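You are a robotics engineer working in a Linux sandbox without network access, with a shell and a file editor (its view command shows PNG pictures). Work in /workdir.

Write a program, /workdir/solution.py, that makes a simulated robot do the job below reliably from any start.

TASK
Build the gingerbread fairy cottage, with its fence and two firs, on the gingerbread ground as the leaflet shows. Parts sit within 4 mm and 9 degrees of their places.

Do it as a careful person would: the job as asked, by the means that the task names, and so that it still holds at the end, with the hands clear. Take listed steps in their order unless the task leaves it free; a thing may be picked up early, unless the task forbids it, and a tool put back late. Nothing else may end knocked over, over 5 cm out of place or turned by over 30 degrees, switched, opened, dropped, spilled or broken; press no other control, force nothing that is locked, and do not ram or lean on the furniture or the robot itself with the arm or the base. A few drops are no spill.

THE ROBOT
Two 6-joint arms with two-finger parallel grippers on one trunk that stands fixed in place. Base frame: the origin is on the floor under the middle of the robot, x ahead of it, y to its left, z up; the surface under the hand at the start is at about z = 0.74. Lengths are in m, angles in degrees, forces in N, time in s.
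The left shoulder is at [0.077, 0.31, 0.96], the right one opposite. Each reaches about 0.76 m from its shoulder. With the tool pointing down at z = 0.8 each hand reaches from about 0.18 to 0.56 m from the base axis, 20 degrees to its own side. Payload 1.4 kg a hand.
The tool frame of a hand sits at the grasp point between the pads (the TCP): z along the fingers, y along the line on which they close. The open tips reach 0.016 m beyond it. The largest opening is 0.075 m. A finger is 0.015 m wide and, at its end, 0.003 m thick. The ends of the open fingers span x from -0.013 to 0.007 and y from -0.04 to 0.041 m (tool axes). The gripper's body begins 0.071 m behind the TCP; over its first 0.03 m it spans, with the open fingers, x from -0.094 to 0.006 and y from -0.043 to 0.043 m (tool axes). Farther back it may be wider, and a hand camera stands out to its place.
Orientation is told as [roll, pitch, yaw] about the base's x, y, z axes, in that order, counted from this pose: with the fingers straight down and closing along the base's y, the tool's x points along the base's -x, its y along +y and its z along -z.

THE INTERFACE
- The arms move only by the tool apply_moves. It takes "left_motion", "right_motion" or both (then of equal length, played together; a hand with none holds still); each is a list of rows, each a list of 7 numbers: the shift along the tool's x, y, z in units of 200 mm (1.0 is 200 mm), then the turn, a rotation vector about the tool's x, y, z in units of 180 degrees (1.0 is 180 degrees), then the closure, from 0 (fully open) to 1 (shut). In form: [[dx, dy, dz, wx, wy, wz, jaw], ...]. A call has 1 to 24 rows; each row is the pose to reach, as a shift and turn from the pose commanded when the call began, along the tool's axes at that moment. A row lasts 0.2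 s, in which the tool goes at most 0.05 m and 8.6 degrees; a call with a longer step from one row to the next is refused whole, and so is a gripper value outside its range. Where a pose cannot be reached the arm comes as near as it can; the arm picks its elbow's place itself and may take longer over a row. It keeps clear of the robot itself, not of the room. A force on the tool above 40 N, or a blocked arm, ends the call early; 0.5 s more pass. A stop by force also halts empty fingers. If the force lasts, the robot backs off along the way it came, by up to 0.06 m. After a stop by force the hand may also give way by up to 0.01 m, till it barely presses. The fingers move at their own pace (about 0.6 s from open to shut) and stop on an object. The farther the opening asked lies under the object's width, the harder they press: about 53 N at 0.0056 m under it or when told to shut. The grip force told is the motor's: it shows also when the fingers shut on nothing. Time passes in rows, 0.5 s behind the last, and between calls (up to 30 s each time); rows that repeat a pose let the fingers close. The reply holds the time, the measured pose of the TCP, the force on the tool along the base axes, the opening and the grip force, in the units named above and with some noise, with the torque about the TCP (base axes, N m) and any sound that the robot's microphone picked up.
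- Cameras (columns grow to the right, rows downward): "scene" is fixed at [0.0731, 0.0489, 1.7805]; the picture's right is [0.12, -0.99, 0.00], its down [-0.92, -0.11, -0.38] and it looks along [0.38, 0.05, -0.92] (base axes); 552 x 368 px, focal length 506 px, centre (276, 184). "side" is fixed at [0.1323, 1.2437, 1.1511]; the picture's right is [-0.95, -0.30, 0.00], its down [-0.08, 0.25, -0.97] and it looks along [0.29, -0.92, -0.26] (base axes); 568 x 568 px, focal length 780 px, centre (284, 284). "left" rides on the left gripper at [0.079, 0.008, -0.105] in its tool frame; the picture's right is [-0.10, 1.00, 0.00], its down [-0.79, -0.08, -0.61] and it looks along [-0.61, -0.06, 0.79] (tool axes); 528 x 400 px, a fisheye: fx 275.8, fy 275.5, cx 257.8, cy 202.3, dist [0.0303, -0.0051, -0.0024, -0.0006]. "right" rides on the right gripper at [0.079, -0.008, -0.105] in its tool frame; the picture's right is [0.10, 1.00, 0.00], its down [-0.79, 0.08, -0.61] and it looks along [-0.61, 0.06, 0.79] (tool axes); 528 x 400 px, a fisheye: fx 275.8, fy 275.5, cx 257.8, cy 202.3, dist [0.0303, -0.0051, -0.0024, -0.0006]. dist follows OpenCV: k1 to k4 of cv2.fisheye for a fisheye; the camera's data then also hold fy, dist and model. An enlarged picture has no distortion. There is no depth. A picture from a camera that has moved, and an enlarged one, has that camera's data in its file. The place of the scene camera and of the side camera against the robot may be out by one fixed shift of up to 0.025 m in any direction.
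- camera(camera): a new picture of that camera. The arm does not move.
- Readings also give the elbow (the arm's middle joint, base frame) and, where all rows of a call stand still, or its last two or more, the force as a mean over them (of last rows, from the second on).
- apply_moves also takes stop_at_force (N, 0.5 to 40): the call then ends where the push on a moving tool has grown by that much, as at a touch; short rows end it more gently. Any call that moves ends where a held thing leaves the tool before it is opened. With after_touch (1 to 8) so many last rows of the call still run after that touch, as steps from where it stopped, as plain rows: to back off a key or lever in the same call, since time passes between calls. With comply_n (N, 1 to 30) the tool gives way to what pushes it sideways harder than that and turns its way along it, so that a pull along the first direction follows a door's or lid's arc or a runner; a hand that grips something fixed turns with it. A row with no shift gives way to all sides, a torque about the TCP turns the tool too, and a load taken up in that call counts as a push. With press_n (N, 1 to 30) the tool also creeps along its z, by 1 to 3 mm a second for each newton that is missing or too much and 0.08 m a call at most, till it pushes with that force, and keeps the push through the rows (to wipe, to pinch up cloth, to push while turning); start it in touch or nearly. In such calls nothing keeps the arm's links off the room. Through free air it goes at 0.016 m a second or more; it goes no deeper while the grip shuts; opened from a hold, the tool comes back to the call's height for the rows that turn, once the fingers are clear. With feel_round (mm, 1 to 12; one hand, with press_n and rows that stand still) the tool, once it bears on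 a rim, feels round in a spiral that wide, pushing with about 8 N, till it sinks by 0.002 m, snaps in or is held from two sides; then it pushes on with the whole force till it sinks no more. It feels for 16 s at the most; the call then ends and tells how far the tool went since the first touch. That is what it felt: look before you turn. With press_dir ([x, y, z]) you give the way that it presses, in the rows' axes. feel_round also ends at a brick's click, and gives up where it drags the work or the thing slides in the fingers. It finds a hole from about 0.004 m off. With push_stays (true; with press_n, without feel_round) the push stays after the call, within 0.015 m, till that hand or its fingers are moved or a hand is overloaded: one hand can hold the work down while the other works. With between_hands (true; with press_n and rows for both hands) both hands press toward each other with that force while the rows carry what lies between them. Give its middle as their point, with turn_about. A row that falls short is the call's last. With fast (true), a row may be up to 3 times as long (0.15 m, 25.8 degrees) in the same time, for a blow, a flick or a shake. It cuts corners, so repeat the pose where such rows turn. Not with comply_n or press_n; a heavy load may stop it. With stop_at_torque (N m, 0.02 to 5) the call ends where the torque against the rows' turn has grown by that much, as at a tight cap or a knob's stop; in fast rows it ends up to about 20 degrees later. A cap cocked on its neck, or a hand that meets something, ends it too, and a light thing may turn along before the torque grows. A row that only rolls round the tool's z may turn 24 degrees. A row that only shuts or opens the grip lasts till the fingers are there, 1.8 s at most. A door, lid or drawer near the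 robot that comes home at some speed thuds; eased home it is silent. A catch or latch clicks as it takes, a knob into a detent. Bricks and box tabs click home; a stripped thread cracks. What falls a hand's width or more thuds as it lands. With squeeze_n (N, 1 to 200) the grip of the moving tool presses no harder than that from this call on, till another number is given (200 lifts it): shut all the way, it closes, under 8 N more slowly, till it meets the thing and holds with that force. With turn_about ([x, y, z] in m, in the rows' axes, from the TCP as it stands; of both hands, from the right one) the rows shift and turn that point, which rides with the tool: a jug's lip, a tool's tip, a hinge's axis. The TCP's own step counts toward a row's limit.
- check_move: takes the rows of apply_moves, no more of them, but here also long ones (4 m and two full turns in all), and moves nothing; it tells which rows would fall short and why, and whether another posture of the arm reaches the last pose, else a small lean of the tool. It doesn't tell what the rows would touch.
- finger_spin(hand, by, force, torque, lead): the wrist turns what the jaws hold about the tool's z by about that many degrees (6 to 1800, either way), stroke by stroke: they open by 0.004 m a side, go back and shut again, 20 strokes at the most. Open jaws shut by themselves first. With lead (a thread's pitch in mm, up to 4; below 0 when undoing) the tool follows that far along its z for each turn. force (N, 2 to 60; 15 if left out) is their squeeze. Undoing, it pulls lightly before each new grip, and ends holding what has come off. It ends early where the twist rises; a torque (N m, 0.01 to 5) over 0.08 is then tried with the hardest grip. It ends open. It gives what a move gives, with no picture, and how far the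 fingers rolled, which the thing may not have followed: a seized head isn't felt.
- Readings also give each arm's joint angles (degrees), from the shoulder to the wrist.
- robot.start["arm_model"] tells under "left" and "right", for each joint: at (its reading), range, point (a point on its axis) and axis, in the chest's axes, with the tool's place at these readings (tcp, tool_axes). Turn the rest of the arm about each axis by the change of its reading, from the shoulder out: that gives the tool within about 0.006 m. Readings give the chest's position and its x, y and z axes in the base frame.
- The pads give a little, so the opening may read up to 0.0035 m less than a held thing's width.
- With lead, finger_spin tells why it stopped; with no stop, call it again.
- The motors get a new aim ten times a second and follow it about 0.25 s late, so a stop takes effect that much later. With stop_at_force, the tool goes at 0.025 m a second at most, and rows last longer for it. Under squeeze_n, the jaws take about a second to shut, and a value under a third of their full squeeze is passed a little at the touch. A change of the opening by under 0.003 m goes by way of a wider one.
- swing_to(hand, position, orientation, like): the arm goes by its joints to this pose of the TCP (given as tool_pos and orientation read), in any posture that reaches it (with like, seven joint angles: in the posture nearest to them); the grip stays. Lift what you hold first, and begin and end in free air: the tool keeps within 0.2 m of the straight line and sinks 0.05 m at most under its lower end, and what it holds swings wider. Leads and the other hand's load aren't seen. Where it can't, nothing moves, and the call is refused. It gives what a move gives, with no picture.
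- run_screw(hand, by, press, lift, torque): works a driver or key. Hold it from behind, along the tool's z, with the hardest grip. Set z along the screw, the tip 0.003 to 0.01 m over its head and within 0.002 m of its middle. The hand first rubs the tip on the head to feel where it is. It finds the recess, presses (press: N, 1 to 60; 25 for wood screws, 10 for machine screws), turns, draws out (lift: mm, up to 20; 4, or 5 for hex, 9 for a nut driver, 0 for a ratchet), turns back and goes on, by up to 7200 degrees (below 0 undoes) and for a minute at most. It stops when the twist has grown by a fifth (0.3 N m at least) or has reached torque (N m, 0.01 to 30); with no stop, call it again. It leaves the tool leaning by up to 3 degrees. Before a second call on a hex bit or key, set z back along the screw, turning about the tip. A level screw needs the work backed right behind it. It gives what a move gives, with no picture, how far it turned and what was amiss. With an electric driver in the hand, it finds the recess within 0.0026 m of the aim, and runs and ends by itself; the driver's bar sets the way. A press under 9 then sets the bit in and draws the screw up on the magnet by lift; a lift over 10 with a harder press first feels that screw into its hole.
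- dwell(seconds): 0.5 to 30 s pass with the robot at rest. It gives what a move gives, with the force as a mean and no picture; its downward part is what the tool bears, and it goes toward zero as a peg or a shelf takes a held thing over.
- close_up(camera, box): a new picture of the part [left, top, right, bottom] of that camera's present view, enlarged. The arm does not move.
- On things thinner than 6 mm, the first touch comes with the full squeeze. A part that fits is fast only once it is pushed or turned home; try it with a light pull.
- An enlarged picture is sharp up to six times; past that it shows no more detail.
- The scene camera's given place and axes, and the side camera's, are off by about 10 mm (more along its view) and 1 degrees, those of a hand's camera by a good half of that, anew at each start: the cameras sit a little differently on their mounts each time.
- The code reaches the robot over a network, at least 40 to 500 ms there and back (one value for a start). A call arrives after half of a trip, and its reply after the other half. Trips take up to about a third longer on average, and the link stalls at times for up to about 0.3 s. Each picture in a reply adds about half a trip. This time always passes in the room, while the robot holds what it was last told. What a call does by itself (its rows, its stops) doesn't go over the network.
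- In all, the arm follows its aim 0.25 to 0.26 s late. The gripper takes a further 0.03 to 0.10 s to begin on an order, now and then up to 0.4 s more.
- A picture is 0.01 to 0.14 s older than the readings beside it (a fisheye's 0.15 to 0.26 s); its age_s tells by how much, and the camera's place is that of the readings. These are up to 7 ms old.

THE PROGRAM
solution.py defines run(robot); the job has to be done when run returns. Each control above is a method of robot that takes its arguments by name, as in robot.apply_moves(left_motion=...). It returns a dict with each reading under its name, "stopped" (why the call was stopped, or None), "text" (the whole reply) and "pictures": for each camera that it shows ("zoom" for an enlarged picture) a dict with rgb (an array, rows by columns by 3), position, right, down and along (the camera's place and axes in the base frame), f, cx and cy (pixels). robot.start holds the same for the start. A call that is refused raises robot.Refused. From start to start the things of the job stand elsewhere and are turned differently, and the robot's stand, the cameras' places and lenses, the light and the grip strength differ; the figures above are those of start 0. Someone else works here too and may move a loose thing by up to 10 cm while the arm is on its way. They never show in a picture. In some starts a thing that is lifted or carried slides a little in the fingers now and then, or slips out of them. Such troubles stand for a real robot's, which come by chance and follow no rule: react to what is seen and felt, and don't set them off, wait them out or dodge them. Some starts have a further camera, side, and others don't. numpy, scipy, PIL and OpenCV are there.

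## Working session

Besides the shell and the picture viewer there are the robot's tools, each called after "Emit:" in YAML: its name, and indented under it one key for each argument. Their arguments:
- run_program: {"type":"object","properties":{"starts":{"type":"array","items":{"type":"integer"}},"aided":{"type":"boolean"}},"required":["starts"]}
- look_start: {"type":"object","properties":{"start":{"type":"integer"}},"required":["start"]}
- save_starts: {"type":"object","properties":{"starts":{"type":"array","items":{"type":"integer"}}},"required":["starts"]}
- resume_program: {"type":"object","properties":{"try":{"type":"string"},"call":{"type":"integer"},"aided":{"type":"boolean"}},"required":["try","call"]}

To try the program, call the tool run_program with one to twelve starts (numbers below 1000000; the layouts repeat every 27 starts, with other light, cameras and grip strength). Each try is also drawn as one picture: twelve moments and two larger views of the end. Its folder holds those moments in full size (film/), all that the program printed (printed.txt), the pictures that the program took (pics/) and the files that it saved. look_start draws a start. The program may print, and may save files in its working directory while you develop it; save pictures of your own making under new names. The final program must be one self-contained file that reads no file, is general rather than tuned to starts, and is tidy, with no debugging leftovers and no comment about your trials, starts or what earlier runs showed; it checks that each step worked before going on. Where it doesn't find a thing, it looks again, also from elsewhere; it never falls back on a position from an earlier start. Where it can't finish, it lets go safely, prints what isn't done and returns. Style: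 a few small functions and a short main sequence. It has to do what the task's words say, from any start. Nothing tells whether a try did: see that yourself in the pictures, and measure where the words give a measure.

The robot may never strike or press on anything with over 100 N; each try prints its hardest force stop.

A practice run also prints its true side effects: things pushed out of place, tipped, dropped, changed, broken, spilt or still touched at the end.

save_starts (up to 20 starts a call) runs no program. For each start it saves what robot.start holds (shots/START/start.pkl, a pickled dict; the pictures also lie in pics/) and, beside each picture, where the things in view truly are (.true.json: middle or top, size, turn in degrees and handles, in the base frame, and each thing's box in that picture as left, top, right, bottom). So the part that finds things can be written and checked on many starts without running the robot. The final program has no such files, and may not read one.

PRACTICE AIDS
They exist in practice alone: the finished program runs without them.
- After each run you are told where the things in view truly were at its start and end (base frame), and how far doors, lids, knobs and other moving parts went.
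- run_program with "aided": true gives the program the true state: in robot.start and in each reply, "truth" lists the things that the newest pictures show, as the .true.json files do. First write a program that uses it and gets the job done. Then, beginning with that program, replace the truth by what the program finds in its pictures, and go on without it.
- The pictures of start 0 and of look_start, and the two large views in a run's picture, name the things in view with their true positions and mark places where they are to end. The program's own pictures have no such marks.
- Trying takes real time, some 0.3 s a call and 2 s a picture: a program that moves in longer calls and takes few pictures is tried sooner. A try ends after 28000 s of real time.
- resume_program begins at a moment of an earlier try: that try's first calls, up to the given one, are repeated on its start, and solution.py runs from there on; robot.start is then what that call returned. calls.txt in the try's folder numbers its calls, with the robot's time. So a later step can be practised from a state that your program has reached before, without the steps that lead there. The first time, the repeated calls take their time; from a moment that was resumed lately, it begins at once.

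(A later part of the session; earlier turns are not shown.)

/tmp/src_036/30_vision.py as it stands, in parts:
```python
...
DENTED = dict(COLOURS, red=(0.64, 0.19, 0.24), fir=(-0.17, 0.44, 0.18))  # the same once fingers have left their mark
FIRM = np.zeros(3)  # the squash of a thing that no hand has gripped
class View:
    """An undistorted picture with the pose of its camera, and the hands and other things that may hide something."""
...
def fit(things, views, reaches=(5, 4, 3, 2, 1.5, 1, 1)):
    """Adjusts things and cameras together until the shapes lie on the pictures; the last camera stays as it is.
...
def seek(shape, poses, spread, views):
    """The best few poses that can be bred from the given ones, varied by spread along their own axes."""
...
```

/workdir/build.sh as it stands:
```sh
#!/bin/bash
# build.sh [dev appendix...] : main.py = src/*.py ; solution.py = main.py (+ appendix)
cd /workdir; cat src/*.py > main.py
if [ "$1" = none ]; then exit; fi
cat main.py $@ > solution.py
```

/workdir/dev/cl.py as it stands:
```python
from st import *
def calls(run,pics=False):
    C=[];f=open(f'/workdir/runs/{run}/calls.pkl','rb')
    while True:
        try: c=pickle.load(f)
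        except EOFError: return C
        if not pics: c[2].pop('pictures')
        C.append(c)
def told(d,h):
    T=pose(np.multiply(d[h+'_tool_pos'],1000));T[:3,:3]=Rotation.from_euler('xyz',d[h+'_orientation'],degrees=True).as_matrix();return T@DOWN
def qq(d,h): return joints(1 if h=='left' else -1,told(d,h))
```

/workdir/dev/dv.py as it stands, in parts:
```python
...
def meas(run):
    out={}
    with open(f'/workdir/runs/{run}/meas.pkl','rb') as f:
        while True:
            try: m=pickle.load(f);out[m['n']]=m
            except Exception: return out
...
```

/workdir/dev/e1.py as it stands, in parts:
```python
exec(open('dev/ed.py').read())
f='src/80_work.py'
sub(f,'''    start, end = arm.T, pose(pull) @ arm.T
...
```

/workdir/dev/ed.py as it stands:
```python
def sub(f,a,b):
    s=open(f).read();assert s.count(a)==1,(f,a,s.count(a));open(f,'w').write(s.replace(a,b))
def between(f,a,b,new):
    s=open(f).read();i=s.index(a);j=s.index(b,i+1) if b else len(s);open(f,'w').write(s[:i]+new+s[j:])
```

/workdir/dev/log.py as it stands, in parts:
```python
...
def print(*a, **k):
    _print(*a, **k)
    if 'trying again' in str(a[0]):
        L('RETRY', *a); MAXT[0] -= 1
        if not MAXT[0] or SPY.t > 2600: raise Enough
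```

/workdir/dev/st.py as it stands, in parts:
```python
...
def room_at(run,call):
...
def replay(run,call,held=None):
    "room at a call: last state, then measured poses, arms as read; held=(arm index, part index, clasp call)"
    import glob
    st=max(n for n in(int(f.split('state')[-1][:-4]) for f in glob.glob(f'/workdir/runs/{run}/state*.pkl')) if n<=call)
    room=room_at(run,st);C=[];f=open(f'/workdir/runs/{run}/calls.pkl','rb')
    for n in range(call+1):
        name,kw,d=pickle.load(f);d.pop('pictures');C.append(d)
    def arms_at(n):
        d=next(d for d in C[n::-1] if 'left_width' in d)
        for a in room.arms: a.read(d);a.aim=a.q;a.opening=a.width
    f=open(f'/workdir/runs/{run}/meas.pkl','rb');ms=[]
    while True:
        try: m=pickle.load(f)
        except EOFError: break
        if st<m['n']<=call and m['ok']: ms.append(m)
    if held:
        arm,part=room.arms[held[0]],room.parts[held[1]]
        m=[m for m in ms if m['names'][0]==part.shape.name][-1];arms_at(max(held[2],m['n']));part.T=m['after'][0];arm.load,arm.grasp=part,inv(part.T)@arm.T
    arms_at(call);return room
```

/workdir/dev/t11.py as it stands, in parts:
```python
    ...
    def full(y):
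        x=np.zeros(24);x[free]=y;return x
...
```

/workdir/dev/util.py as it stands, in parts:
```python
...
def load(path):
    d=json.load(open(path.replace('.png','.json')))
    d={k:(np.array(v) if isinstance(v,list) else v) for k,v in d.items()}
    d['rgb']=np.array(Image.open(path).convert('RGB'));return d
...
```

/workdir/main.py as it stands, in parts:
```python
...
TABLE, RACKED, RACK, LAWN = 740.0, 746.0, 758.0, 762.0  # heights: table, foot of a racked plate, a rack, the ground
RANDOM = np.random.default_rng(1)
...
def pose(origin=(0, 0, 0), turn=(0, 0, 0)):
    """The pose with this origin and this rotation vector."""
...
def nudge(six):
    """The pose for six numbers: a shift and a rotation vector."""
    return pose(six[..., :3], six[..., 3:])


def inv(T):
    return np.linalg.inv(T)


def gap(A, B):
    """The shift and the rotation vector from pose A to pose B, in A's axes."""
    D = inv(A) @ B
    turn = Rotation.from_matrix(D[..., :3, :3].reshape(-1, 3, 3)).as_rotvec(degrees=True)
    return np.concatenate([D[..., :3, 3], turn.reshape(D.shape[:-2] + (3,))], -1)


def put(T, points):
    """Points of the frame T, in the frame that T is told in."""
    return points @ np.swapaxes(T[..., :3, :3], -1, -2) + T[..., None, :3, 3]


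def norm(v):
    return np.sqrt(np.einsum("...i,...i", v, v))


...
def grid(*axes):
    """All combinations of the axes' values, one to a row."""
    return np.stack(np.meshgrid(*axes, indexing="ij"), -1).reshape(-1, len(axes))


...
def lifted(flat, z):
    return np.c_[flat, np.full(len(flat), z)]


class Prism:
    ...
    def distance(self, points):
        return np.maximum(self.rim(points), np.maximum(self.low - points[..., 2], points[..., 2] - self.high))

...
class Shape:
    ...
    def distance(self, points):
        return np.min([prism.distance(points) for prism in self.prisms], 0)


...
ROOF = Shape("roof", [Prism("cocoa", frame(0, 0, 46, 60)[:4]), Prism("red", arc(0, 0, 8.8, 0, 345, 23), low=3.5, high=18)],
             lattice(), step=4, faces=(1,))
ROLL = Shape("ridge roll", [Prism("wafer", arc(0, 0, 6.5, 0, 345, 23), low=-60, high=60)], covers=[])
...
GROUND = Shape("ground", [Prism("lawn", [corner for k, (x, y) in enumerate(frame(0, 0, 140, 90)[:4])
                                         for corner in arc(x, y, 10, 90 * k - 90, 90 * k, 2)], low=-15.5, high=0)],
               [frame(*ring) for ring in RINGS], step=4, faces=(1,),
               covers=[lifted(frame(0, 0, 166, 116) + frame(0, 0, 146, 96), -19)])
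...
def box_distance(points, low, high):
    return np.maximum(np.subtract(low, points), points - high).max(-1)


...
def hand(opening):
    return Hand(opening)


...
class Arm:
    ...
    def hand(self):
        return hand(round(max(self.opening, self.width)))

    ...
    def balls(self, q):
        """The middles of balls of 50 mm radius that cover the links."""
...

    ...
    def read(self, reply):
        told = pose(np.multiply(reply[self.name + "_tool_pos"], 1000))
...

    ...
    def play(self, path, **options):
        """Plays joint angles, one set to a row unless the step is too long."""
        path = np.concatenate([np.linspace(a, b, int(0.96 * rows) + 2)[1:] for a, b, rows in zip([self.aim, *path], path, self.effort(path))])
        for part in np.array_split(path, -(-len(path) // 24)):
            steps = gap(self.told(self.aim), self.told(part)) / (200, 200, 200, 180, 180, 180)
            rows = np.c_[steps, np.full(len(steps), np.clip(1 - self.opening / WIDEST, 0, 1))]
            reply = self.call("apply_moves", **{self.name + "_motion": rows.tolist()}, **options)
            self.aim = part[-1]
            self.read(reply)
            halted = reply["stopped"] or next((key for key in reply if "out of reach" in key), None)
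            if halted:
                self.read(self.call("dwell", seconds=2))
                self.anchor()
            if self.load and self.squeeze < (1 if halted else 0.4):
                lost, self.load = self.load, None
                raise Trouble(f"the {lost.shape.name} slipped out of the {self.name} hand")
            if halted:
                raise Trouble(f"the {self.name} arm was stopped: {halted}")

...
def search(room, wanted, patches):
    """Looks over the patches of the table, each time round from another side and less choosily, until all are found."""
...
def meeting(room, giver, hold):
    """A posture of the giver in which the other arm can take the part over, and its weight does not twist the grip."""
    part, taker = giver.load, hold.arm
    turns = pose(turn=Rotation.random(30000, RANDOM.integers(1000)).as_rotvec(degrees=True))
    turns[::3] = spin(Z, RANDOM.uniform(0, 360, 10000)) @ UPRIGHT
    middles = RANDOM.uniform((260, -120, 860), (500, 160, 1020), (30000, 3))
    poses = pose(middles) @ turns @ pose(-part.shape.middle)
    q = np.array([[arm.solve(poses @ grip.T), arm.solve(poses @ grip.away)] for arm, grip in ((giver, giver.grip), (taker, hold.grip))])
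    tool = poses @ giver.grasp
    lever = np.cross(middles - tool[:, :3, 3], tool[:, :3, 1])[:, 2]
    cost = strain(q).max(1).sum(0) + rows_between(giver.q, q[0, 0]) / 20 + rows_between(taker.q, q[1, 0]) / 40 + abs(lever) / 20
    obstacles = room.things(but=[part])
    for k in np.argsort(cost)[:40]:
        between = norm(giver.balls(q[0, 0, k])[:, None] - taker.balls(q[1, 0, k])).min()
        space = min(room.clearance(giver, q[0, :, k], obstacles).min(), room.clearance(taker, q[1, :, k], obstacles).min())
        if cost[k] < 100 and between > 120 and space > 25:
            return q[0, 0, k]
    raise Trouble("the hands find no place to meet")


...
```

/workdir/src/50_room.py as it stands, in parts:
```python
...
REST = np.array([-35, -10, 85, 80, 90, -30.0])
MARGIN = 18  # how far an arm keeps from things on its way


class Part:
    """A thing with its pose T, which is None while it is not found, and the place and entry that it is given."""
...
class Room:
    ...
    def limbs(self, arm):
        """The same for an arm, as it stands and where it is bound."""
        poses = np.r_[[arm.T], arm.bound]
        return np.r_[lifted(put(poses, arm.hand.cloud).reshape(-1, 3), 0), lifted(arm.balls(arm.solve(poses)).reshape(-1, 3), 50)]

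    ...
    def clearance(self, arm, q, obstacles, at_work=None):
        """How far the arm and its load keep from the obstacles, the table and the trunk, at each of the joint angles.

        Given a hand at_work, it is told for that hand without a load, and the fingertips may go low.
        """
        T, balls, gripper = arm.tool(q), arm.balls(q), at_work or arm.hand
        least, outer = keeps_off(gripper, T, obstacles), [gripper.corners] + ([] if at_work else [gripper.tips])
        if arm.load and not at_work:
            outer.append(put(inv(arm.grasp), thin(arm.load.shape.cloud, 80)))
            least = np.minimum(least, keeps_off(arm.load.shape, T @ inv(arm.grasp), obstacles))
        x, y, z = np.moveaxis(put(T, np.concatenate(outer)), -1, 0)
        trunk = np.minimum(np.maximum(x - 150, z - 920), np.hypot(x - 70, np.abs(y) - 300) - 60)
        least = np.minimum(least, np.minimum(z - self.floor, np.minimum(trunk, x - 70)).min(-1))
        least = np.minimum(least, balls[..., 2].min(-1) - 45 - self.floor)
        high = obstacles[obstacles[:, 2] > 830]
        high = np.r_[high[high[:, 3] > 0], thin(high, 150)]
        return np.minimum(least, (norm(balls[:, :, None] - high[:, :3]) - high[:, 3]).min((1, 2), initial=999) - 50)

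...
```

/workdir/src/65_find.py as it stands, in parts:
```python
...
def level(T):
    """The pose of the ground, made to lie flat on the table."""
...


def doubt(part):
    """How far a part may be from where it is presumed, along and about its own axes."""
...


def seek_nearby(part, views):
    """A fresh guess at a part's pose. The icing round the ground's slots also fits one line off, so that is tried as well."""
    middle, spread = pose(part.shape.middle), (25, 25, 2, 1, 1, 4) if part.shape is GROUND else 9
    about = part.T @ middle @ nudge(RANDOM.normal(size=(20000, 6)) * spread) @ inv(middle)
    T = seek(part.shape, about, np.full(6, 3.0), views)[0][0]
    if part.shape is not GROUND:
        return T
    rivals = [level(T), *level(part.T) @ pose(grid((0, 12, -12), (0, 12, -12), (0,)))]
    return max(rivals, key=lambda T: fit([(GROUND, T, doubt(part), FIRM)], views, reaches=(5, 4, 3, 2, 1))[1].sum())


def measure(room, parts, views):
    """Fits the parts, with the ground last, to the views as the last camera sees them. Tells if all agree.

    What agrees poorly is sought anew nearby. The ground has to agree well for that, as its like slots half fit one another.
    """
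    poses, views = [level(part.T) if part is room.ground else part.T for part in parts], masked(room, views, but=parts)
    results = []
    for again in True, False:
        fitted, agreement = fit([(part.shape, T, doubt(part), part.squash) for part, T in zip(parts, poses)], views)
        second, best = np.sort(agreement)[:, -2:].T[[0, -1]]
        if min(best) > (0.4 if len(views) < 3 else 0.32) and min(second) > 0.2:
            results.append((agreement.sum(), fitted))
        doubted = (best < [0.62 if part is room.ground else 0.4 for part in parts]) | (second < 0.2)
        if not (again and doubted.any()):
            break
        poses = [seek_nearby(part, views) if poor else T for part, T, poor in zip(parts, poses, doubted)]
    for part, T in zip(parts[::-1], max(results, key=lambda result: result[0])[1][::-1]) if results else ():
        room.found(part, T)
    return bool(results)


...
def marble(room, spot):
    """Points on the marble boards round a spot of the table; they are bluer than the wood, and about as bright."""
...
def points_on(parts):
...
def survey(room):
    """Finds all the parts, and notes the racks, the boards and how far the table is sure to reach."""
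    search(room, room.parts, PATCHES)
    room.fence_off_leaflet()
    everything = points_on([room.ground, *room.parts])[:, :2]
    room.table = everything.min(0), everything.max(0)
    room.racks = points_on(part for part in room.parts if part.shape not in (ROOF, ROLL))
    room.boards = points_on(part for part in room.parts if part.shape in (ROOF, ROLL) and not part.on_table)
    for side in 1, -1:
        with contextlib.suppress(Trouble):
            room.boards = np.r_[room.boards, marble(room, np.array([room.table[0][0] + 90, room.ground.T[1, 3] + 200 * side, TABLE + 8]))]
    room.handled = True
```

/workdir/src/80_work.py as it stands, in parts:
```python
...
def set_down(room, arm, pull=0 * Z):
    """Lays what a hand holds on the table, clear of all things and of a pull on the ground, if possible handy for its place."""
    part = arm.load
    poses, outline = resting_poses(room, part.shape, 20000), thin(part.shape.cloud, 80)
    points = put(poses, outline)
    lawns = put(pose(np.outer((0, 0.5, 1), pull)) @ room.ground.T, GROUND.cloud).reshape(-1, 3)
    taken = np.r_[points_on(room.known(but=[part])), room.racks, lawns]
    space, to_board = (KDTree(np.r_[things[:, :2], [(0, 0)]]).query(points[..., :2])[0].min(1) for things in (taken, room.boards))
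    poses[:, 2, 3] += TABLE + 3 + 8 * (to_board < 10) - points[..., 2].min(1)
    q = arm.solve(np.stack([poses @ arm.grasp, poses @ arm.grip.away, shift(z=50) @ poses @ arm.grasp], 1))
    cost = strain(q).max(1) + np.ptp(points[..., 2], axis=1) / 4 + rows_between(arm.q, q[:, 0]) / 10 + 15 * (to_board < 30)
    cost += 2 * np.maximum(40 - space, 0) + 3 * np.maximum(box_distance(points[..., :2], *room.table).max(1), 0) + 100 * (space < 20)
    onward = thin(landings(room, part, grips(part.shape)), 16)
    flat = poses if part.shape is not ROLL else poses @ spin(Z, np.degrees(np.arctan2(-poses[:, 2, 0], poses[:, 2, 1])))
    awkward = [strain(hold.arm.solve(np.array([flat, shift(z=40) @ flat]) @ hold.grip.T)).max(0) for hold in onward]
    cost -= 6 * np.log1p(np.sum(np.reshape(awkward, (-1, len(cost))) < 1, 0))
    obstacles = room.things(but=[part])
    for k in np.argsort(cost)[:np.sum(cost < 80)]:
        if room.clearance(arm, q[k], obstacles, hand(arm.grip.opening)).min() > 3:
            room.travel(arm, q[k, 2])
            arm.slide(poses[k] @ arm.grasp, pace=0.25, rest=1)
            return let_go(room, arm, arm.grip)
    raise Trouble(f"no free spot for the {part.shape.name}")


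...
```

```bash
cd /workdir && grep -n "def lattice" -A10 src/20_shapes.py; cat > dev/t92.py <<'E'
import glob,re,collections,numpy as np
res=collections.defaultdict(list)
for f in sorted(glob.glob('/workdir/runs/03[67]_*/log.txt')):
    for l in open(f):
        m=re.search(r'measure True \[.*?\] (.*?) \[(.*?)\] moved',l)
        if m: res[m[1],l.count('moved')].append(max(map(float,m[2].split())))
for k,v in sorted(res.items()): print(k,len(v),np.percentile(v,(0,3,10,25,50,90)).round(2))
E
python3 dev/t92.py; cat dev/dv.py | head -40; ls dev/t7*.py dev/t8*.py | xargs grep -l "meas.pkl"
```

```text
140:def lattice():
141-    ends = [(c, max(-41, c - 55), min(41, c + 55)) for c in range(-78, 79, 26)]
142-    return [[(a, slope * (a - c)), (b, slope * (b - c))] for c, a, b in ends for slope in (1, -1)]
143-
144-
('door', 1) 72 [0.41 0.5  0.6  0.77 0.85 0.87]
('door', 2) 94 [0.44 0.51 0.64 0.68 0.75 0.86]
('doorway gable', 1) 46 [0.7  0.73 0.75 0.76 0.8  0.86]
('doorway gable', 2) 105 [0.54 0.64 0.67 0.71 0.75 0.81]
('fence', 1) 28 [0.58 0.65 0.68 0.74 0.76 0.83]
('fence', 2) 65 [0.49 0.53 0.59 0.62 0.68 0.78]
('forked fir half', 1) 43 [0.55 0.57 0.61 0.66 0.72 0.75]
('forked fir half', 2) 87 [0.42 0.43 0.47 0.5  0.56 0.67]
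('ground', 1) 246 [0.42 0.51 0.55 0.63 0.71 0.83]
('pointed fir half', 1) 83 [0.41 0.43 0.5  0.64 0.72 0.8 ]
('pointed fir half', 2) 82 [0.4  0.41 0.42 0.45 0.52 0.76]
('ridge roll', 1) 31 [0.43 0.57 0.72 0.78 0.81 0.84]
('ridge roll', 2) 54 [0.46 0.49 0.54 0.59 0.7  0.81]
('roof', 1) 63 [0.34 0.45 0.46 0.75 0.78 0.81]
('roof', 2) 96 [0.54 0.59 0.62 0.64 0.68 0.76]
('wall', 1) 74 [0.62 0.65 0.7  0.77 0.79 0.85]
('wall', 2) 96 [0.41 0.43 0.48 0.52 0.58 0.78]
('window gable', 1) 43 [0.61 0.69 0.75 0.83 0.87 0.9 ]
('window gable', 2) 112 [0.49 0.63 0.69 0.74 0.78 0.86]
import sys,json,pickle,time
sys.path.insert(0,'/workdir')
import main as M
from main import *
from PIL import Image
np.set_printoptions(precision=2,suppress=True,linewidth=170)
def load(path):
    d=json.load(open(path.replace('.png','.json')))
    d={k:(np.array(v) if isinstance(v,list) else v) for k,v in d.items()}
    d['rgb']=np.array(Image.open(path).convert('RGB'));return d
def camT(p):
    R=np.c_[p['right'],p['down'],p['along']];u,_,v=np.linalg.svd(R)
    T=np.eye(4);T[:3,:3]=u@v;T[:3,3]=np.array(p['position'])*1e3;return T
def save(f,im): Image.fromarray(np.uint8(im)).save(f)
def tile(ims,cols,f=None):
    h=max(i.shape[0] for i in ims);w=max(i.shape[1] for i in ims);rows=-(-len(ims)//cols)
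    o=np.zeros((h*rows,w*cols,3),np.uint8)
    for k,i in enumerate(ims): o[k//cols*h:k//cols*h+i.shape[0],k%cols*w:k%cols*w+i.shape[1]]=i
    if f: save(f,o)
    return o
def rectify(rgb,view,T,xr,yr,z,s=6,lines=(),gridstep=10,gain=1.4):
    xs=np.arange(xr[0],xr[1],1/s)+.5/s;ys=np.arange(yr[1],yr[0],-1/s)-.5/s
    A,B=np.meshgrid(xs,ys)
    uv=view.pixels(put(inv(view.T)@T,np.stack([A,B,0*A+z],-1))).astype(np.float32)
    im=np.uint8(np.clip(cv2.remap(rgb,uv[...,0],uv[...,1],cv2.INTER_CUBIC)*gain,0,255))
    o=im.copy()
    if gridstep:
      for x in range(int(np.ceil(xr[0]/gridstep))*gridstep,int(xr[1]),gridstep):
        u=int((x-xr[0])*s);cv2.line(o,(u,0),(u,im.shape[0]),(0,255,255),1)
      for y in range(int(np.ceil(yr[0]/gridstep))*gridstep,int(yr[1]),gridstep):
        v=int((yr[1]-y)*s);cv2.line(o,(0,v),(im.shape[1],v),(0,255,255),1)
      im=cv2.addWeighted(im,.7,o,.3,0)
      for x in range(int(np.ceil(xr[0]/10))*10,int(xr[1]),10): cv2.putText(im,str(x),(int((x-xr[0])*s)+1,10),0,.4,(0,0,255))
      for y in range(int(np.ceil(yr[0]/10))*10,int(yr[1]),10): cv2.putText(im,str(y),(0,int((yr[1]-y)*s)-2),0,.4,(0,0,255))
    for p in lines:
        cv2.circle(im,(int(((p[0]-xr[0])*s-.5)*8),int(((yr[1]-p[1])*s-.5)*8)),10,(0,80,255),-1,cv2.LINE_AA,3)
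    return im
def overlay(rgb,view,items,scale=1):
    im=cv2.resize(np.uint8(rgb),None,fx=scale,fy=scale,interpolation=cv2.INTER_CUBIC)
    for shape,T in items:
```

```bash
cd /workdir && cat > /tmp/e.py <<'E'
exec(open('dev/ed.py').read())
f='src/65_find.py'
between(f,'def seek_nearby','def measure','''def seek_nearby(part, views):
    """A fresh guess at a part's pose. The icing of the ground and of a roof also fits one line off, so that is tried as well."""
    middle, spread = pose(part.shape.middle), (25, 25, 2, 1, 1, 4) if part.shape is GROUND else 9
    about = part.T @ middle @ nudge(RANDOM.normal(size=(20000, 6)) * spread) @ inv(middle)
    T = seek(part.shape, about, np.full(6, 3.0), views)[0][0]
    if part.shape is GROUND:
        rivals = [level(T), *level(part.T) @ pose(grid((0, 12, -12), (0, 12, -12), (0,)))]
    elif part.shape is ROOF:
        rivals = [T, *part.T @ pose(grid((0, 1, -1), (0, 1, -1)) @ ((13, 13, 0), (13, -13, 0)))]
    else:
        return T
    return max(rivals, key=lambda T: fit([(part.shape, T, doubt(part), FIRM)], views, reaches=(5, 4, 3, 2, 1))[1].sum())


''')
sub(f,'''The ground has to agree well for that, as its like slots half fit one another.''','''Ground and roofs have to agree well for that, as their like lines half fit one another.''')
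sub(f,'''[0.62 if part is room.ground else 0.4 for part in parts]''','''[{GROUND: 0.62, ROOF: 0.56}.get(part.shape, 0.4) for part in parts]''')
sub(f,'''    everything = points_on([room.ground, *room.parts])[:, :2]
    room.table = everything.min(0), everything.max(0)
    room.racks = points_on(part for part in room.parts if part.shape not in (ROOF, ROLL))
''','''    room.racks = points_on(part for part in room.parts if part.shape not in (ROOF, ROLL))
    borne = np.r_[room.racks, [part.centre for part in room.parts]][:, :2]
    room.table = borne.min(0), borne.max(0)
''')
E
cat dev/ed.py; python3 /tmp/e.py; ./build.sh none; cat > dev/rm.py <<'E'
"replays a logged measure"
from cl import *
def measures(run):
    f=open(f'/workdir/runs/{run}/meas.pkl','rb');ms=[]
    while True:
        try: ms.append(pickle.load(f))
        except EOFError: return ms
def pics(run,ns):
    f=open(f'/workdir/runs/{run}/calls.pkl','rb');out={}
    for n in range(max(ns)+1):
        c=pickle.load(f)
        if n in ns: out[n]=pic(c)
    return out
def again(run,n):
    m=[m for m in measures(run) if m['n']==n][0];room=replay(run,n);P=pics(run,[v[0] for v in m['views']])
    parts=[]
    for name,T,sq in zip(m['names'],m['before'],m['squash']):
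        p=room.ground if name=='ground' else min((p for p in room.parts if p.shape.name==name),key=lambda p:norm(p.T[:3,3]-T[:3,3])+1000*p.built);p.T=T;p.squash=sq;parts.append(p)
    views=[]
    for call,T,rng,bl in m['views']:
        v=View(P[call],T,parts[0].centre,[(hand(s),H) for s,H in bl if not isinstance(s,str)],DENTED);v.rgb=P[call]['rgb'];views.append(v)
    return room,parts,views
E
grep -n "^def snap" -A12 src/60_look.py; grep -n "class View" -A12 src/30_vision.py
python3 - <<'E'
import json,glob
for n in range(21):
    T={t['name']+str(t['centre']):t for cam in('scene','side') for f in glob.glob(f'/workdir/shots/{n}/pics/000_{cam}.true.json') for t in json.load(open(f))['things'] if 'centre' in t}
    print(n,' '.join(f"{t['name'].split()[-1][:5]}({t['centre'][0]*1e3:.0f},{t['centre'][1]*1e3:.0f}|{t['yaw']:.0f})" for t in T.values() if any(k in t['name'] for k in ('board','roof','roll','ground'))))
E
```

```text
def sub(f,a,b):
    s=open(f).read();assert s.count(a)==1,(f,a,s.count(a));open(f,'w').write(s.replace(a,b))
def between(f,a,b,new):
    s=open(f).read();i=s.index(a);j=s.index(b,i+1) if b else len(s);open(f,'w').write(s[:i]+new+s[j:])
3:def snap(room, arm, target, radius):
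4-    picture, hands = arm.photo(target, radius), [(hand(round(each.width)), each.T) for each in room.arms]
5-    return View(picture, arm.T @ arm.mount, target, hands, DENTED if room.handled else COLOURS, arm.cast)
6-
7-
8-def rows_between(q, others):
9-    """Roughly how many rows the way between postures takes."""
10-    return np.abs((others - q) / (5, 5, 6, 8, 8, 8)).max(-1)
11-
12-
13-def free_stands(room, arm, target, near, far, count=120):
14-    """Postures that see the target and are clear of everything, the nearest first, with the camera's places."""
15-    for farther in 1, 1.4, 2:
10:class View:
11-    """An undistorted picture with the pose of its camera, and the hands and other things that may hide something."""
12-
13-    def __init__(self, picture, T, target, hands=(), colours=COLOURS, cast=(0, 0)):
14-        self.T, self.f, self.centre = T, float(picture["f"]), np.float32([picture["cx"], picture["cy"]])
15-        self.range, self.colours = norm(target - T[:3, 3]), colours
16-        self.hands = self.blockers = list(hands)
17-        rgb = cv2.GaussianBlur(np.float32(picture["rgb"]), (0, 0), 0.8)
18-        red, green, blue = cv2.split(np.log(rgb + 3))
19-        self.layers = cv2.merge([red - green - float(cast[0]), green - blue - float(cast[1]), green / 2, np.log(rgb[..., 2] + 30)])
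20-
21-    def pixels(self, seen):
22-        """Where points of the camera's frame show."""
0 groun(470,77|-9) roof(326,446|2) roof(331,296|2) roll(301,-168|88) board(329,371|-88)
1 groun(528,126|-88) roof(322,551|102) roof(331,152|-6) roll(366,-278|-25) board(348,456|-86)
2 groun(537,172|-176) roof(437,607|-98) roof(376,447|-15) roll(604,-14|-81)
3 groun(470,125|11) roof(341,620|-82) roof(350,408|-1) roll(635,-107|12) board(352,483|-91)
4 groun(522,49|-90) roof(382,487|64) roof(388,295|0) roll(354,-15|0) board(388,370|-90)
5 groun(526,104|-87) roof(344,510|1) roof(326,374|-175) roll(302,-120|103) board(345,435|-89)
6 groun(402,57|-165) roof(266,437|2) roof(270,287|2) roll(364,-176|-172) board(268,362|-88)
7 groun(495,99|-95) roof(328,520|133) roof(344,354|4) roll(648,-346|123) board(448,-430|-90)
8 groun(476,65|-93) roof(284,369|-155) roof(255,217|-176) roll(289,-143|-78) board(284,331|-91)
9 groun(359,-22|11) roof(227,378|-111) roof(232,226|39) roll(529,-337|-19) board(241,284|-89) board(248,-280|-90)
10 groun(518,13|-88) roof(350,423|-5) roof(337,273|-5) roll(627,-235|-33) board(344,348|-95)
11 groun(402,6|-91) roof(219,420|-1) roof(216,270|-1) roll(665,-317|-179) board(248,-280|-90)
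12 groun(498,110|-90) roof(354,476|-175) roof(317,284|179) roll(260,-122|138) board(335,431|-93)
13 groun(514,94|-90) roof(338,515|1) roof(346,344|6) roll(306,1|-151) board(339,419|-84)
14 groun(469,29|-91) roof(289,434|-162) roof(284,231|-2) roll(239,-258|2) board(286,306|-92) board(298,-280|-90)
15 groun(442,42|-175) roof(321,490|14) roof(344,327|1) roll(442,-296|36) board(342,402|-89)
16 groun(483,51|-95) roof(322,477|-69) roof(340,297|-1) roll(362,-347|28) board(334,-233|-86) board(341,372|-91)
17 groun(528,168|-96) roof(326,564|138) roof(325,385|-3) roll(364,-278|-63) board(330,460|-93)
18 groun(521,85|-91) roof(336,423|-5) roof(334,55|-4) roll(325,-146|90) board(334,331|-91)
19 groun(525,88|-178) roof(391,445|-3) roof(383,296|-3) roll(553,-104|113) board(387,370|-93)
20 groun(414,21|8) roof(338,473|-96) roof(288,245|0) roll(231,-227|25) board(288,320|-90)
```

```bash
cd /workdir && cat > /tmp/e.py <<'E'
exec(open('dev/ed.py').read())
f='src/65_find.py'
between(f,'    borne = np','    room.handled = True','''    room.boards = points_on(part for part in room.parts if part.shape in (ROOF, ROLL) and not part.on_table)
    borne = np.r_[points_on([room.ground]), room.racks, room.boards, [part.centre for part in room.parts]][:, :2]
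    room.table, front = (borne.min(0), borne.max(0)), points_on([room.ground, *room.parts])[:, 0].min()
    for side in 1, -1:
        with contextlib.suppress(Trouble):
            room.boards = np.r_[room.boards, marble(room, np.array([front + 90, room.ground.T[1, 3] + 200 * side, TABLE + 8]))]
''')
f='src/80_work.py'
sub(f,'''    cost += 2 * np.maximum(40 - space, 0) + 3 * np.maximum(box_distance(points[..., :2], *room.table).max(1), 0) + 100 * (space < 20)
''','''    beyond = box_distance(points[..., :2], *room.table).max(1)
    cost += 2 * np.maximum(40 - space, 0) + 100 * (space < 20) + np.interp(beyond, (-50, 0, 30), (0, 25 * (part.shape is ROLL), 110))
''')
f='src/50_room.py'
sub(f,'''        trunk = np.minimum(np.maximum(x - 150, z - 920), np.hypot(x - 70, np.abs(y) - 300) - 60)
        least = np.minimum(least, np.minimum(z - self.floor, np.minimum(trunk, x - 70)).min(-1))
''','''        least = np.minimum(least, np.min([z - self.floor, x - 70, np.hypot(x - 70, np.abs(y) - 300) - 60, np.maximum(x - 150, z - 860)], (0, -1)))
        x, _, z = np.moveaxis(put(arm.told(q), GUARDED), -1, 0)
        least = np.minimum(least, np.hypot(np.maximum(x - 150, 0), np.maximum(z - 847, 0)).min(-1) - 34)
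''')
sub(f,'''MARGIN = 18  # how far an arm keeps from things on its way
''','''MARGIN = 18  # how far an arm keeps from things on its way
GUARDED = np.array([(x, side * y, z) for x, y, z in ((-4, 30, 4), (-6, 49, -53), (-87, 50, -64), (88, 0, -126), (-33, 45, -30))
                    for side in (1, -1)])  # points of the hand that the robot keeps 30 mm off its stand
''')
sub(f,'''lifted(put(poses, arm.hand.cloud).reshape(-1, 3), 0), lifted(arm.balls''','''lifted(put(poses, arm.hand.cloud).reshape(-1, 3), 0), lifted(arm.balls''')
E
python3 /tmp/e.py; ./build.sh none; cd dev; sed -i 's/for s,H in bl if not isinstance(s,str)\],DENTED)/for s,H in bl if not isinstance(s,str)],DENTED,min(room.arms,key=lambda a:norm((bl[a.side<0][1]@a.mount-T)[:3,3])).cast)/' rm.py; cat > t93.py <<'E'
from rm import *
for n in (385,388,406):
    room,parts,views=again('037_start20',n);b=parts[0].T;t=time.time();ok=measure(room,parts,views)
    print(n,ok,gap(b,parts[0].T),fit([(ROOF,parts[0].T,doubt(parts[0]),FIRM)],views)[1]*10,time.time()-t)
E
python3 t93.py; cat t89.py | head -40; sed -n 13,60p ../src/60_look.py
```

```text
385 True [ 1.4 25.7 -0.5 -0.2 -0.3 -0.2] [[8.]] 0.43993043899536133
388 True [-2.7 25.8  1.   0.3 -0.1  0.2] [[8.  7.9]] 0.902867317199707
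406 True [-1.8 25.3 -0.5  0.1 -0.   0.3] [[7.7 7.9]] 0.9091618061065674
def free_stands(room, arm, target, near, far, count=120):
    """Postures that see the target and are clear of everything, the nearest first, with the camera's places."""
    for farther in 1, 1.4, 2:
        q, eyes = room.stands(arm, target, near, far * farther)
        order = np.argsort(rows_between(arm.q, q) + RANDOM.exponential(12, len(q)))[:round(count * farther ** 2)]
        order = order[room.clearance(arm, q[order], room.obstacles(arm)) > 25] if len(q) else order
        if len(order):
            return q[order], eyes[order]
    raise Trouble(f"the {arm.name} camera finds no place to look from")


def overlook(room, arm, target, radius, heading):
    """A picture of a patch of the table, steeply from above and as nearly as can be along the heading."""
    q, eyes = free_stands(room, arm, target, 1.5 * radius, 2.3 * radius, 300)
    astray = np.degrees(np.arccos(unit(eyes - target) @ (spin(Z, heading) @ spin(Y, -35))[:3, 2]))
    room.travel(arm, q[np.argmax(norm(eyes - target) / radius * 20 - astray - rows_between(arm.q, q) / 3)], rest=1)
    return snap(room, arm, target, radius)


def vantage(room, arm, parts, target, radius, eyes_before=()):
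    """Moves the camera to where it tells most about the parts, beyond what earlier pictures tell."""
    q, eyes = free_stands(room, arm, target, max(170, 2.2 * radius), max(330, 3.5 * radius), 200)
    other = room.other(arm)
    blockers = room.blockers(but=parts) + [(part.shape, part.T) for part in parts] + [(other.hand, other.T)]
    told = np.array([[insight(part.shape, part.T, eye, blockers, target, radius) for part in parts] for eye in [*eyes_before, *thin(eyes, 45)]])
    merit = np.linalg.slogdet(0.3 * np.eye(6) + told[:len(eyes_before)].sum(0) + told[len(eyes_before):])[1].sum(1)
    q = thin(q, 45)
    room.travel(arm, q[np.argmax(merit - 0.04 * rows_between(arm.q, q))], rest=1)


def calibrate(room, sightings):
    """Finds the ground's pose, and each arm's joint offsets, camera mount and base, that explain the sightings."""
    first = room.ground.T
    usual = np.r_[0, 0.6, np.zeros(14), -0.55, 0]
    leeway = np.r_[0.7, 0.5, 0.6, 4, 3, 3.5, 5, 5, 9, 0.5, 0.5, 0.5, 20, 10, 5, 0.5, 0.4, 0.1]

    def errors(numbers):
        T = room.ground.T = first @ nudge(numbers[36:])
        rows = [numbers[:36], [(T[2, 3] - LAWN) / 0.5], T[:2, 2] / 0.002]
        for arm, own in zip(room.arms, usual + leeway * numbers[:36].reshape(2, 18)):
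            foot = shift(60, 300 * arm.side, 960)
            arm.offset, arm.mount, arm.base = own[:6], arm.told_mount @ nudge(own[6:12]), foot @ nudge(own[12:]) @ inv(foot)
            rows.append((arm.tool(REST) - arm.told(REST))[:3, 3] / 6)
            if sightings[arm]:
                q, seen = map(np.array, zip(*sightings[arm]))
                rows.append((gap(T, arm.tool(q) @ arm.mount @ seen) / np.repeat([0.7, 0.15], 3)).ravel())
        return np.concatenate(rows)
cat: t89.py: No such file or directory
```

```bash
cd /workdir && sed -i 's/np.maximum(x - 150, z - 860)/np.maximum(x - 150, z - 920)/' src/50_room.py && ./build.sh none && cd dev && cat > t94.py <<'E'
from cl import *
import glob
GP=GUARDED
def dist(room,ql,qr):
    L,R=room.arms;a,b=L.told(ql),R.told(qr)
    g=norm(put(a,GP)[:,None]-put(b,GP)).min()
    L.load=R.load=None;L.q=ql;R.q=qr
    return g,room.clearance(L,ql[None],room.limbs(R))[0],hand(75).distance(put(inv(a)@b,hand(75).cloud)).min(),norm(L.balls(ql)[:,None]-R.balls(qr)).min()
for run in sorted(glob.glob('/workdir/runs/03[67]_*')):
    run=run.split('/')[-1]
    try: C=calls(run)
    except Exception as e: continue
    room=room_at(run,sorted(int(f.split('state')[-1][:-4]) for f in glob.glob(f'/workdir/runs/{run}/state*.pkl'))[1]);room.parts=[];D=[]
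    for n,c in enumerate(C):
        d=c[2]
        if c[0]!='apply_moves':continue
        r=dist(room,qq(d,'left'),qq(d,'right'))
        if 'other arm' in d['text']: print(run,n,'OTHER',np.array(r),list(c[1]))
        D.append(r)
    D=np.array(D);print(run,'min',np.sort(D[:,0])[:6],np.sort(D[:,2])[[0,5,10]],np.sort(D[:,3])[[0,5,10]])
E
python3 t94.py
```

```text
037_start14 min [ 85.1 143.4 143.5 143.7 147.7 149.9] [ 62.1 127.  135.7] [188.1 302.4 316.7]
037_start15 354 OTHER [ 80.2  31.8  37.4 131.8] ['left_motion']
037_start15 min [22.7 33.2 34.8 35.1 35.2 36.2] [13.6 17.8 19.9] [131.8 141.6 144.6]
037_start16 min [43.9 44.2 44.5 45.1 48.1 48.2] [ 7.2 19.8 24.3] [150.6 184.7 188.3]
037_start17 min [37.4 38.4 40.  42.1 42.4 42.4] [13.5 15.8 18.9] [152.  198.7 201.3]
037_start18 min [18.8 25.5 33.3 33.4 33.6 33.9] [-2.5  9.3 12.7] [138.6 180.7 185.5]
037_start19 501 OTHER [116.3  37.8  59.8 144.8] ['right_motion']
037_start19 min [44.1 44.4 46.5 46.5 46.7 46.8] [11.4 16.3 20.1] [144.8 178.7 189.7]
037_start20 min [19.9 34.7 41.4 43.4 46.5 52.7] [ 9.5 24.9 27. ] [130.  161.5 178.6]
037_start56 min [43.7 47.  47.9 47.9 48.  48.2] [12.5 17.5 17.9] [135.5 183.  206.1]
```

```bash
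cd /workdir && grep -c "" /dev/null; for d in runs/0[1-3]*; do if [ -f $d/log.txt ]; then n=$(grep -c "clasp" $d/log.txt); s=$(grep -n "clasp\|RETRY.*slipped" $d/log.txt | grep -v TROUBLE | awk '/clasp/{k++; w=$(NF-3)" "$NF} /slipped/{printf "[#%d w%s] ",k,w}'); [ "$n" != 0 ] && echo -n "$(basename $d | sed 's/_start/:/') n=$n $s; "; fi; done; echo; cd dev; cat > t95.py <<'E'
from cl import *
import re
for run in ('037_start14','037_start16','037_start19'):
    C=calls(run)
    n=[int(l.split()[0]) for l in open(f'/workdir/runs/{run}/log.txt') if 'RETRY' in l and 'slipped' in l][0]
    for k in range(n-6,n):
        d=C[k][2]
        if C[k][0]=='apply_moves': print(run[-2:],k,[(a,len(v)) for a,v in C[k][1].items() if 'motion' in a],d['t'],np.array(d['left_tool_pos'])*1e3,d['left_orientation'],d['left_width'],d['left_finger_force'],d['left_contact_force'],d['stopped'],d.get('heard'))
E
python3 t95.py
```

```text
0
022:6 n=7 ; 022:8 n=14 ; 022:9 n=3 ; 023:2 n=4 [#3 wclasp 4.0] [#4 wclasp 7.3] ; 023:4 n=2 [#2 wclasp 7.1] ; 024:2 n=6 [#1 wclasp 6.5] ; 024:27 n=20 [#2 wclasp 4.0] ; 024:28 n=15 [#9 wclasp 6.0] ; 024:34 n=21 [#1 wclasp 9.8] [#2 wclasp 3.9] ; 024:4 n=14 ; 024:8 n=9 ; 026:10 n=15 ; 026:13 n=9 [#6 w73 8.8] [#7 w42 4.2] ; 026:2 n=19 [#3 w73 4.8] [#19 w56 0.0] ; 026:3 n=19 ; 026:34 n=6 ; 026:4 n=7 [#3 w73 6.7] ; 026:6 n=15 ; 026:8 n=18 ; 029:27 n=9 ; 029:29 n=1 ; 029:30 n=7 ; 029:31 n=18 [#14 w13 2.5] [#16 w13 2.7] ; 029:34 n=2 ; 029:35 n=17 ; 029:40 n=16 ; 036:27 n=17 ; 036:29 n=19 ; 036:30 n=16 ; 036:33 n=14 ; 036:34 n=15 ; 036:35 n=17 [#1 w31 7.0] [#4 w31 7.1] ; 036:36 n=17 [#3 w7 4.0] [#14 w56 5.2] ; 036:37 n=14 ; 037:14 n=2 [#2 w31 4.3] ; 037:15 n=5 [#5 w60 9.1] ; 037:16 n=15 [#1 w31 7.4] ; 037:17 n=14 ; 037:18 n=14 ; 037:19 n=9 [#1 w31 5.6] ; 037:20 n=14 ; 037:56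 n=10 ; 
14 117 [('left_motion', 12)] 243.4 [626.  401.4 853.8] [3.9, -34.7, -0.6] 0.037 0.1 [1.2, -0.3, 1.4] None None
14 118 [('left_motion', 12)] 246.4 [623.3 400.2 827.6] [4.2, -34.6, -0.9] 0.037 0.0 [-0.1, 0.1, 0.4] None None
14 119 [('left_motion', 10)] 249.5 [623.  399.9 827.1] [3.9, -34.3, -0.9] 0.0308 4.3 [-1.0, -0.1, 0.2] None None
14 120 [('left_motion', 5)] 251.8 [619.  402.1 850. ] [4.2, -33.0, -0.9] 0.0302 6.9 [3.5, 1.0, -0.9] None None
14 121 [('left_motion', 8)] 253.7 [580.8 265.2 873.4] [0.4, -32.7, 1.7] 0.032 0.0 [-6.5, 1.0, -1.1] stopped in row 6 (left hand): the held thing left the tool; the commanded pose is now the measured one None
16 122 [('left_motion', 12)] 271.7 [569.9 340.4 849.9] [-1.5, -25.4, -3.9] 0.0372 0.1 [-1.4, -0.2, 1.1] None None
16 123 [('left_motion', 12)] 274.9 [570.4 339.6 826.3] [-1.7, -25.7, -4.0] 0.0372 0.0 [0.5, -0.5, 1.2] None None
16 124 [('left_motion', 10)] 278.2 [570.4 340.8 825.5] [-1.3, -25.8, -3.9] 0.0301 7.4 [0.3, 0.5, 1.6] None None
16 125 [('left_motion', 5)] 280.0 [565.3 340.8 848.3] [-1.6, -24.1, -3.7] 0.0301 7.3 [1.0, -0.5, -1.6] None None
16 126 [('left_motion', 11)] 282.9 [407.1  74.6 871.8] [-2.7, -25.9, -5.4] 0.0286 0.1 [-0.5, 0.5, -0.6] stopped in row 11 (left hand): the held thing left the tool; the commanded pose is now the measured one None
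19 207 [('left_motion', 2)] 542.8 [605.2 269.2 864.6] [-2.1, -25.7, -14.0] 0.0369 0.0 [-5.9, -0.6, -0.7] None None
19 208 [('left_motion', 2)] 544.0 [605.3 269.2 864.9] [-2.0, -25.8, -14.0] 0.0369 0.0 [1.3, -0.2, 0.7] None None
19 209 [('left_motion', 12)] 547.3 [604.5 269.3 852. ] [-2.2, -25.9, -13.9] 0.0369 0.0 [0.5, -1.0, 0.6] None None
19 210 [('left_motion', 12)] 550.6 [604.  269.3 827. ] [-2.0, -25.9, -14.2] 0.0369 0.1 [3.0, -0.9, 1.4] None None
19 211 [('left_motion', 10)] 553.9 [604.7 270.3 826.8] [-1.9, -26.4, -14.4] 0.0301 5.6 [0.4, -0.4, 1.3] None None
19 212 [('left_motion', 5)] 555.8 [599.1 270.4 848.4] [-2.5, -24.7, -14.2] 0.0303 6.2 [-2.4, -0.4, -1.5] None None
```

```bash
cd /workdir && cat > dev/t96.py <<'E'
import glob,re,collections,numpy as np
np.set_printoptions(precision=1,suppress=True,linewidth=220)
for f in sorted(glob.glob('/workdir/runs/03[67]_*/log.txt')+glob.glob('/workdir/runs/029_*/log.txt')):
    fresh=False;out=''
    for l in open(f):
        if ' clasp ' in l and 'TROUBLE' not in l: fresh=l.split()[-4]
        m=re.search(r'measure True \[.*?\] (.*?) \[(.*?)\] moved \[(.*?)\]',l)
        if 'RETRY' in l and 'slipped' in l: out+=' SLIP';fresh=False
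        if m and fresh:
            v=np.array(m[3].split(),float)
            if m[1] not in('roof','ridge roll','ground') and (v[1]<-2.2 or abs(v[5])>2.5): out+=f' {m[1][:7]}/{fresh}{v}'
            if m[1]=='roof' and (v[2]<-3): out+=f' {m[1][:7]}{v}'
            fresh=False
    print(f.split('/')[3],re.sub(' +',' ',out))
E
python3 dev/t96.py; cd dev; cat > t95.py <<'E'
from cl import *
import re
for run in ('037_start19','037_start15'):
    C=calls(run)
    for k in range(len(C)):
        d=C[k][2]
        if 'left the tool' in str(d.get('stopped')):
          for j in (k-1,k,k+1):
            d=C[j][2];h='left' if 'left hand' in C[k][2]['stopped'] else 'right'
            print(run[-2:],j,[(a,len(v)) for a,v in C[j][1].items() if 'motion' in a],d['t'],np.array(d[h+'_tool_pos'])*1e3,d[h+'_width'],d[h+'_finger_force'],d[h+'_contact_force'],str(d['stopped'])[:20],d.get('heard'))
for run,k in (('037_start14',122),('037_start16',127)):
    d=calls(run)[k][2];print(d['left_width'],d.get('heard'))
E
python3 t95.py; cd ..; grep -i "held thing" runs/036_start3[56]/calls.txt runs/02[4-9]*/calls.txt | cut -c1-200 | head; ./lg 037_start16 "slipped" 150 | head -24 | grep -v stroke
```

```text
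029_start27  door/7[-0.1 -3.8 0.6 0.2 -0.2 1.7]
029_start29 
029_start30 
029_start31  SLIP SLIP
029_start34 
029_start35  wall/7[-0. -2.6 0.7 2.1 0.4 0.4]
029_start37 
029_start40  wall/7[ 4.4 -6. 0.1 -1. 0.7 2.8] fence/7[ 0.4 -0.4 -0.6 0.2 0.2 -7.9] pointed/38[-0.1 -3.7 1.5 3.5 0.3 -3.8] pointed/38[ 1.1 -2.6 0.7 0.7 -0.1 3.1]
036_start27 
036_start29  wall/7[ 1.1 -3.8 0.2 -0.5 -0.1 -0.6]
036_start30  roof[-0.8 -0.3 -3.6 0.1 2.8 -0.3]
036_start33 
036_start34  fence/7[ -1.9 -16.5 -0. 0.2 0.7 -3.2]
036_start35  SLIP SLIP door/7[ 0.6 1.3 0.6 -0.1 0.6 -4.5] forked /38[-0.5 -3.4 0.9 -1.5 0.3 0.4] forked /38[-0.7 -2.5 -0.5 1.7 -0.1 -0. ] pointed/38[-0.6 -2.7 0.7 -0.6 0.1 0. ] pointed/38[ 1.1 -7.8 -2.2 -1.7 0.1 2.5]
036_start36  SLIP wall/7[ 7.8 -20.2 -2.4 3.3 0.8 -5.7] forked /38[ 3.6 -0.8 0.9 2.1 0.1 7.5] pointed/7[ 1.6 -2.8 -0.7 -0.6 0.8 -4.3] SLIP
036_start37  roof[-0.9 -1.2 -4.4 0.3 0.6 1. ]
037_start14  SLIP
037_start15  SLIP
037_start16  SLIP window /31[-2.3 -3.2 4.5 3.2 -0.5 0.3] door/7[-0.3 4.7 0.3 -0.8 -0.4 3. ]
037_start17 
037_start18 
037_start19  SLIP doorway/31[-3.8 -2.6 -1.8 1. 0.1 -0.9]
037_start20 
037_start56 
19 213 [('left_motion', 10)] 558.8 [419.3  86.5 856.1] 0.0288 0.2 [3.8, -1.0, 0.2] None None
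19 214 [('left_motion', 11)] 560.0 [418.   85.8 854.8] 0.0321 2.1 [-4.6, 2.9, -0.2] stopped in row 1 (le None
19 215 [] 562.9 [418.8  86.4 855.6] 0.0277 0.1 [-0.2, 0.2, -0.4] None None
15 448 [('left_motion', 1)] 1068.7 [272.5  63.7 964.6] 0.0591 9.1 [-1.1, -1.1, 0.3] None None
15 449 [('left_motion', 4)] 1070.4 [271.9  63.1 963.4] 0.0567 0.0 [-0.3, -1.8, -0.8] stopped in row 4 (ri None
15 450 [] 1073.4 [272.2  63.  963.4] 0.0567 0.1 [-0.2, -0.8, -0.6] None None
0.032 None
0.0286 None
 128 287 carry_in TROUBLE the doorway gable slipped out of the left hand
 128 287 RETRY the doorway gable slipped out of the left hand; trying again
 131 294 measure True [131] ground [0.72] moved [0.2 0.8 0.3 0.1 0.1 0.]
 134 301 measure False [134] doorway gable [0.07] moved [0 0 0 0 0 -0.]
 136 307 measure False [136, 134] doorway gable [0.04 0.14] moved [0 0 0 0 0 -0.]
 138 311 measure False [138, 136, 134] doorway gable [0.06 0.27 0.19] moved [0 0 0 0 0 -0.]
 140 315 pose doorway gable [140] [364.8 164.3 763.5] 1.98 0.87
 142 318 pose doorway gable [140, 142] [361.6 162.2 765.7] 2.00 0.87
 142 318 identify doorway gable True left 1
 142 318 pose roof [140] [340.1 301.8 758.1] 1.97 0.77
 144 322 pose roof [140, 144] [337.5 299.8 760.] 2.04 0.76
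 144 322 identify roof True left 0
 146 325 measure True [146] doorway gable [0.86] moved [-0.3 -2.3 -0.1 -0.3 -0.1 -0.7]
 146 325 plan doorway gable left w14 tips [-0.3 7 -1.1] z [-0.26 0 -0.97] cost 7.9; right w31 tips [-62.5 60.1 3.4] z [0 -0.95 0.31] cost 0.9;
 149 335 measure True [146, 149] doorway gable [0.89 0.81] moved [1.5 1.4 -0.2 -0.2 0 0.4]
 153 345 clasp 14 -> 14.3 5.4
 158 354 measure True [158, 156] doorway gable [0.63 0.8] moved [0.3 0.6 1 -0.4 -0.5 -0.1]
 160 358 measure True [158, 156, 160] doorway gable [0.63 0.81 0.8] moved [2.5 -1.9 -2.1 -0.3 0.3 -0.1]
 166 374 clasp 31 -> 30.2 8.2
 170 380 let_go left 21
```

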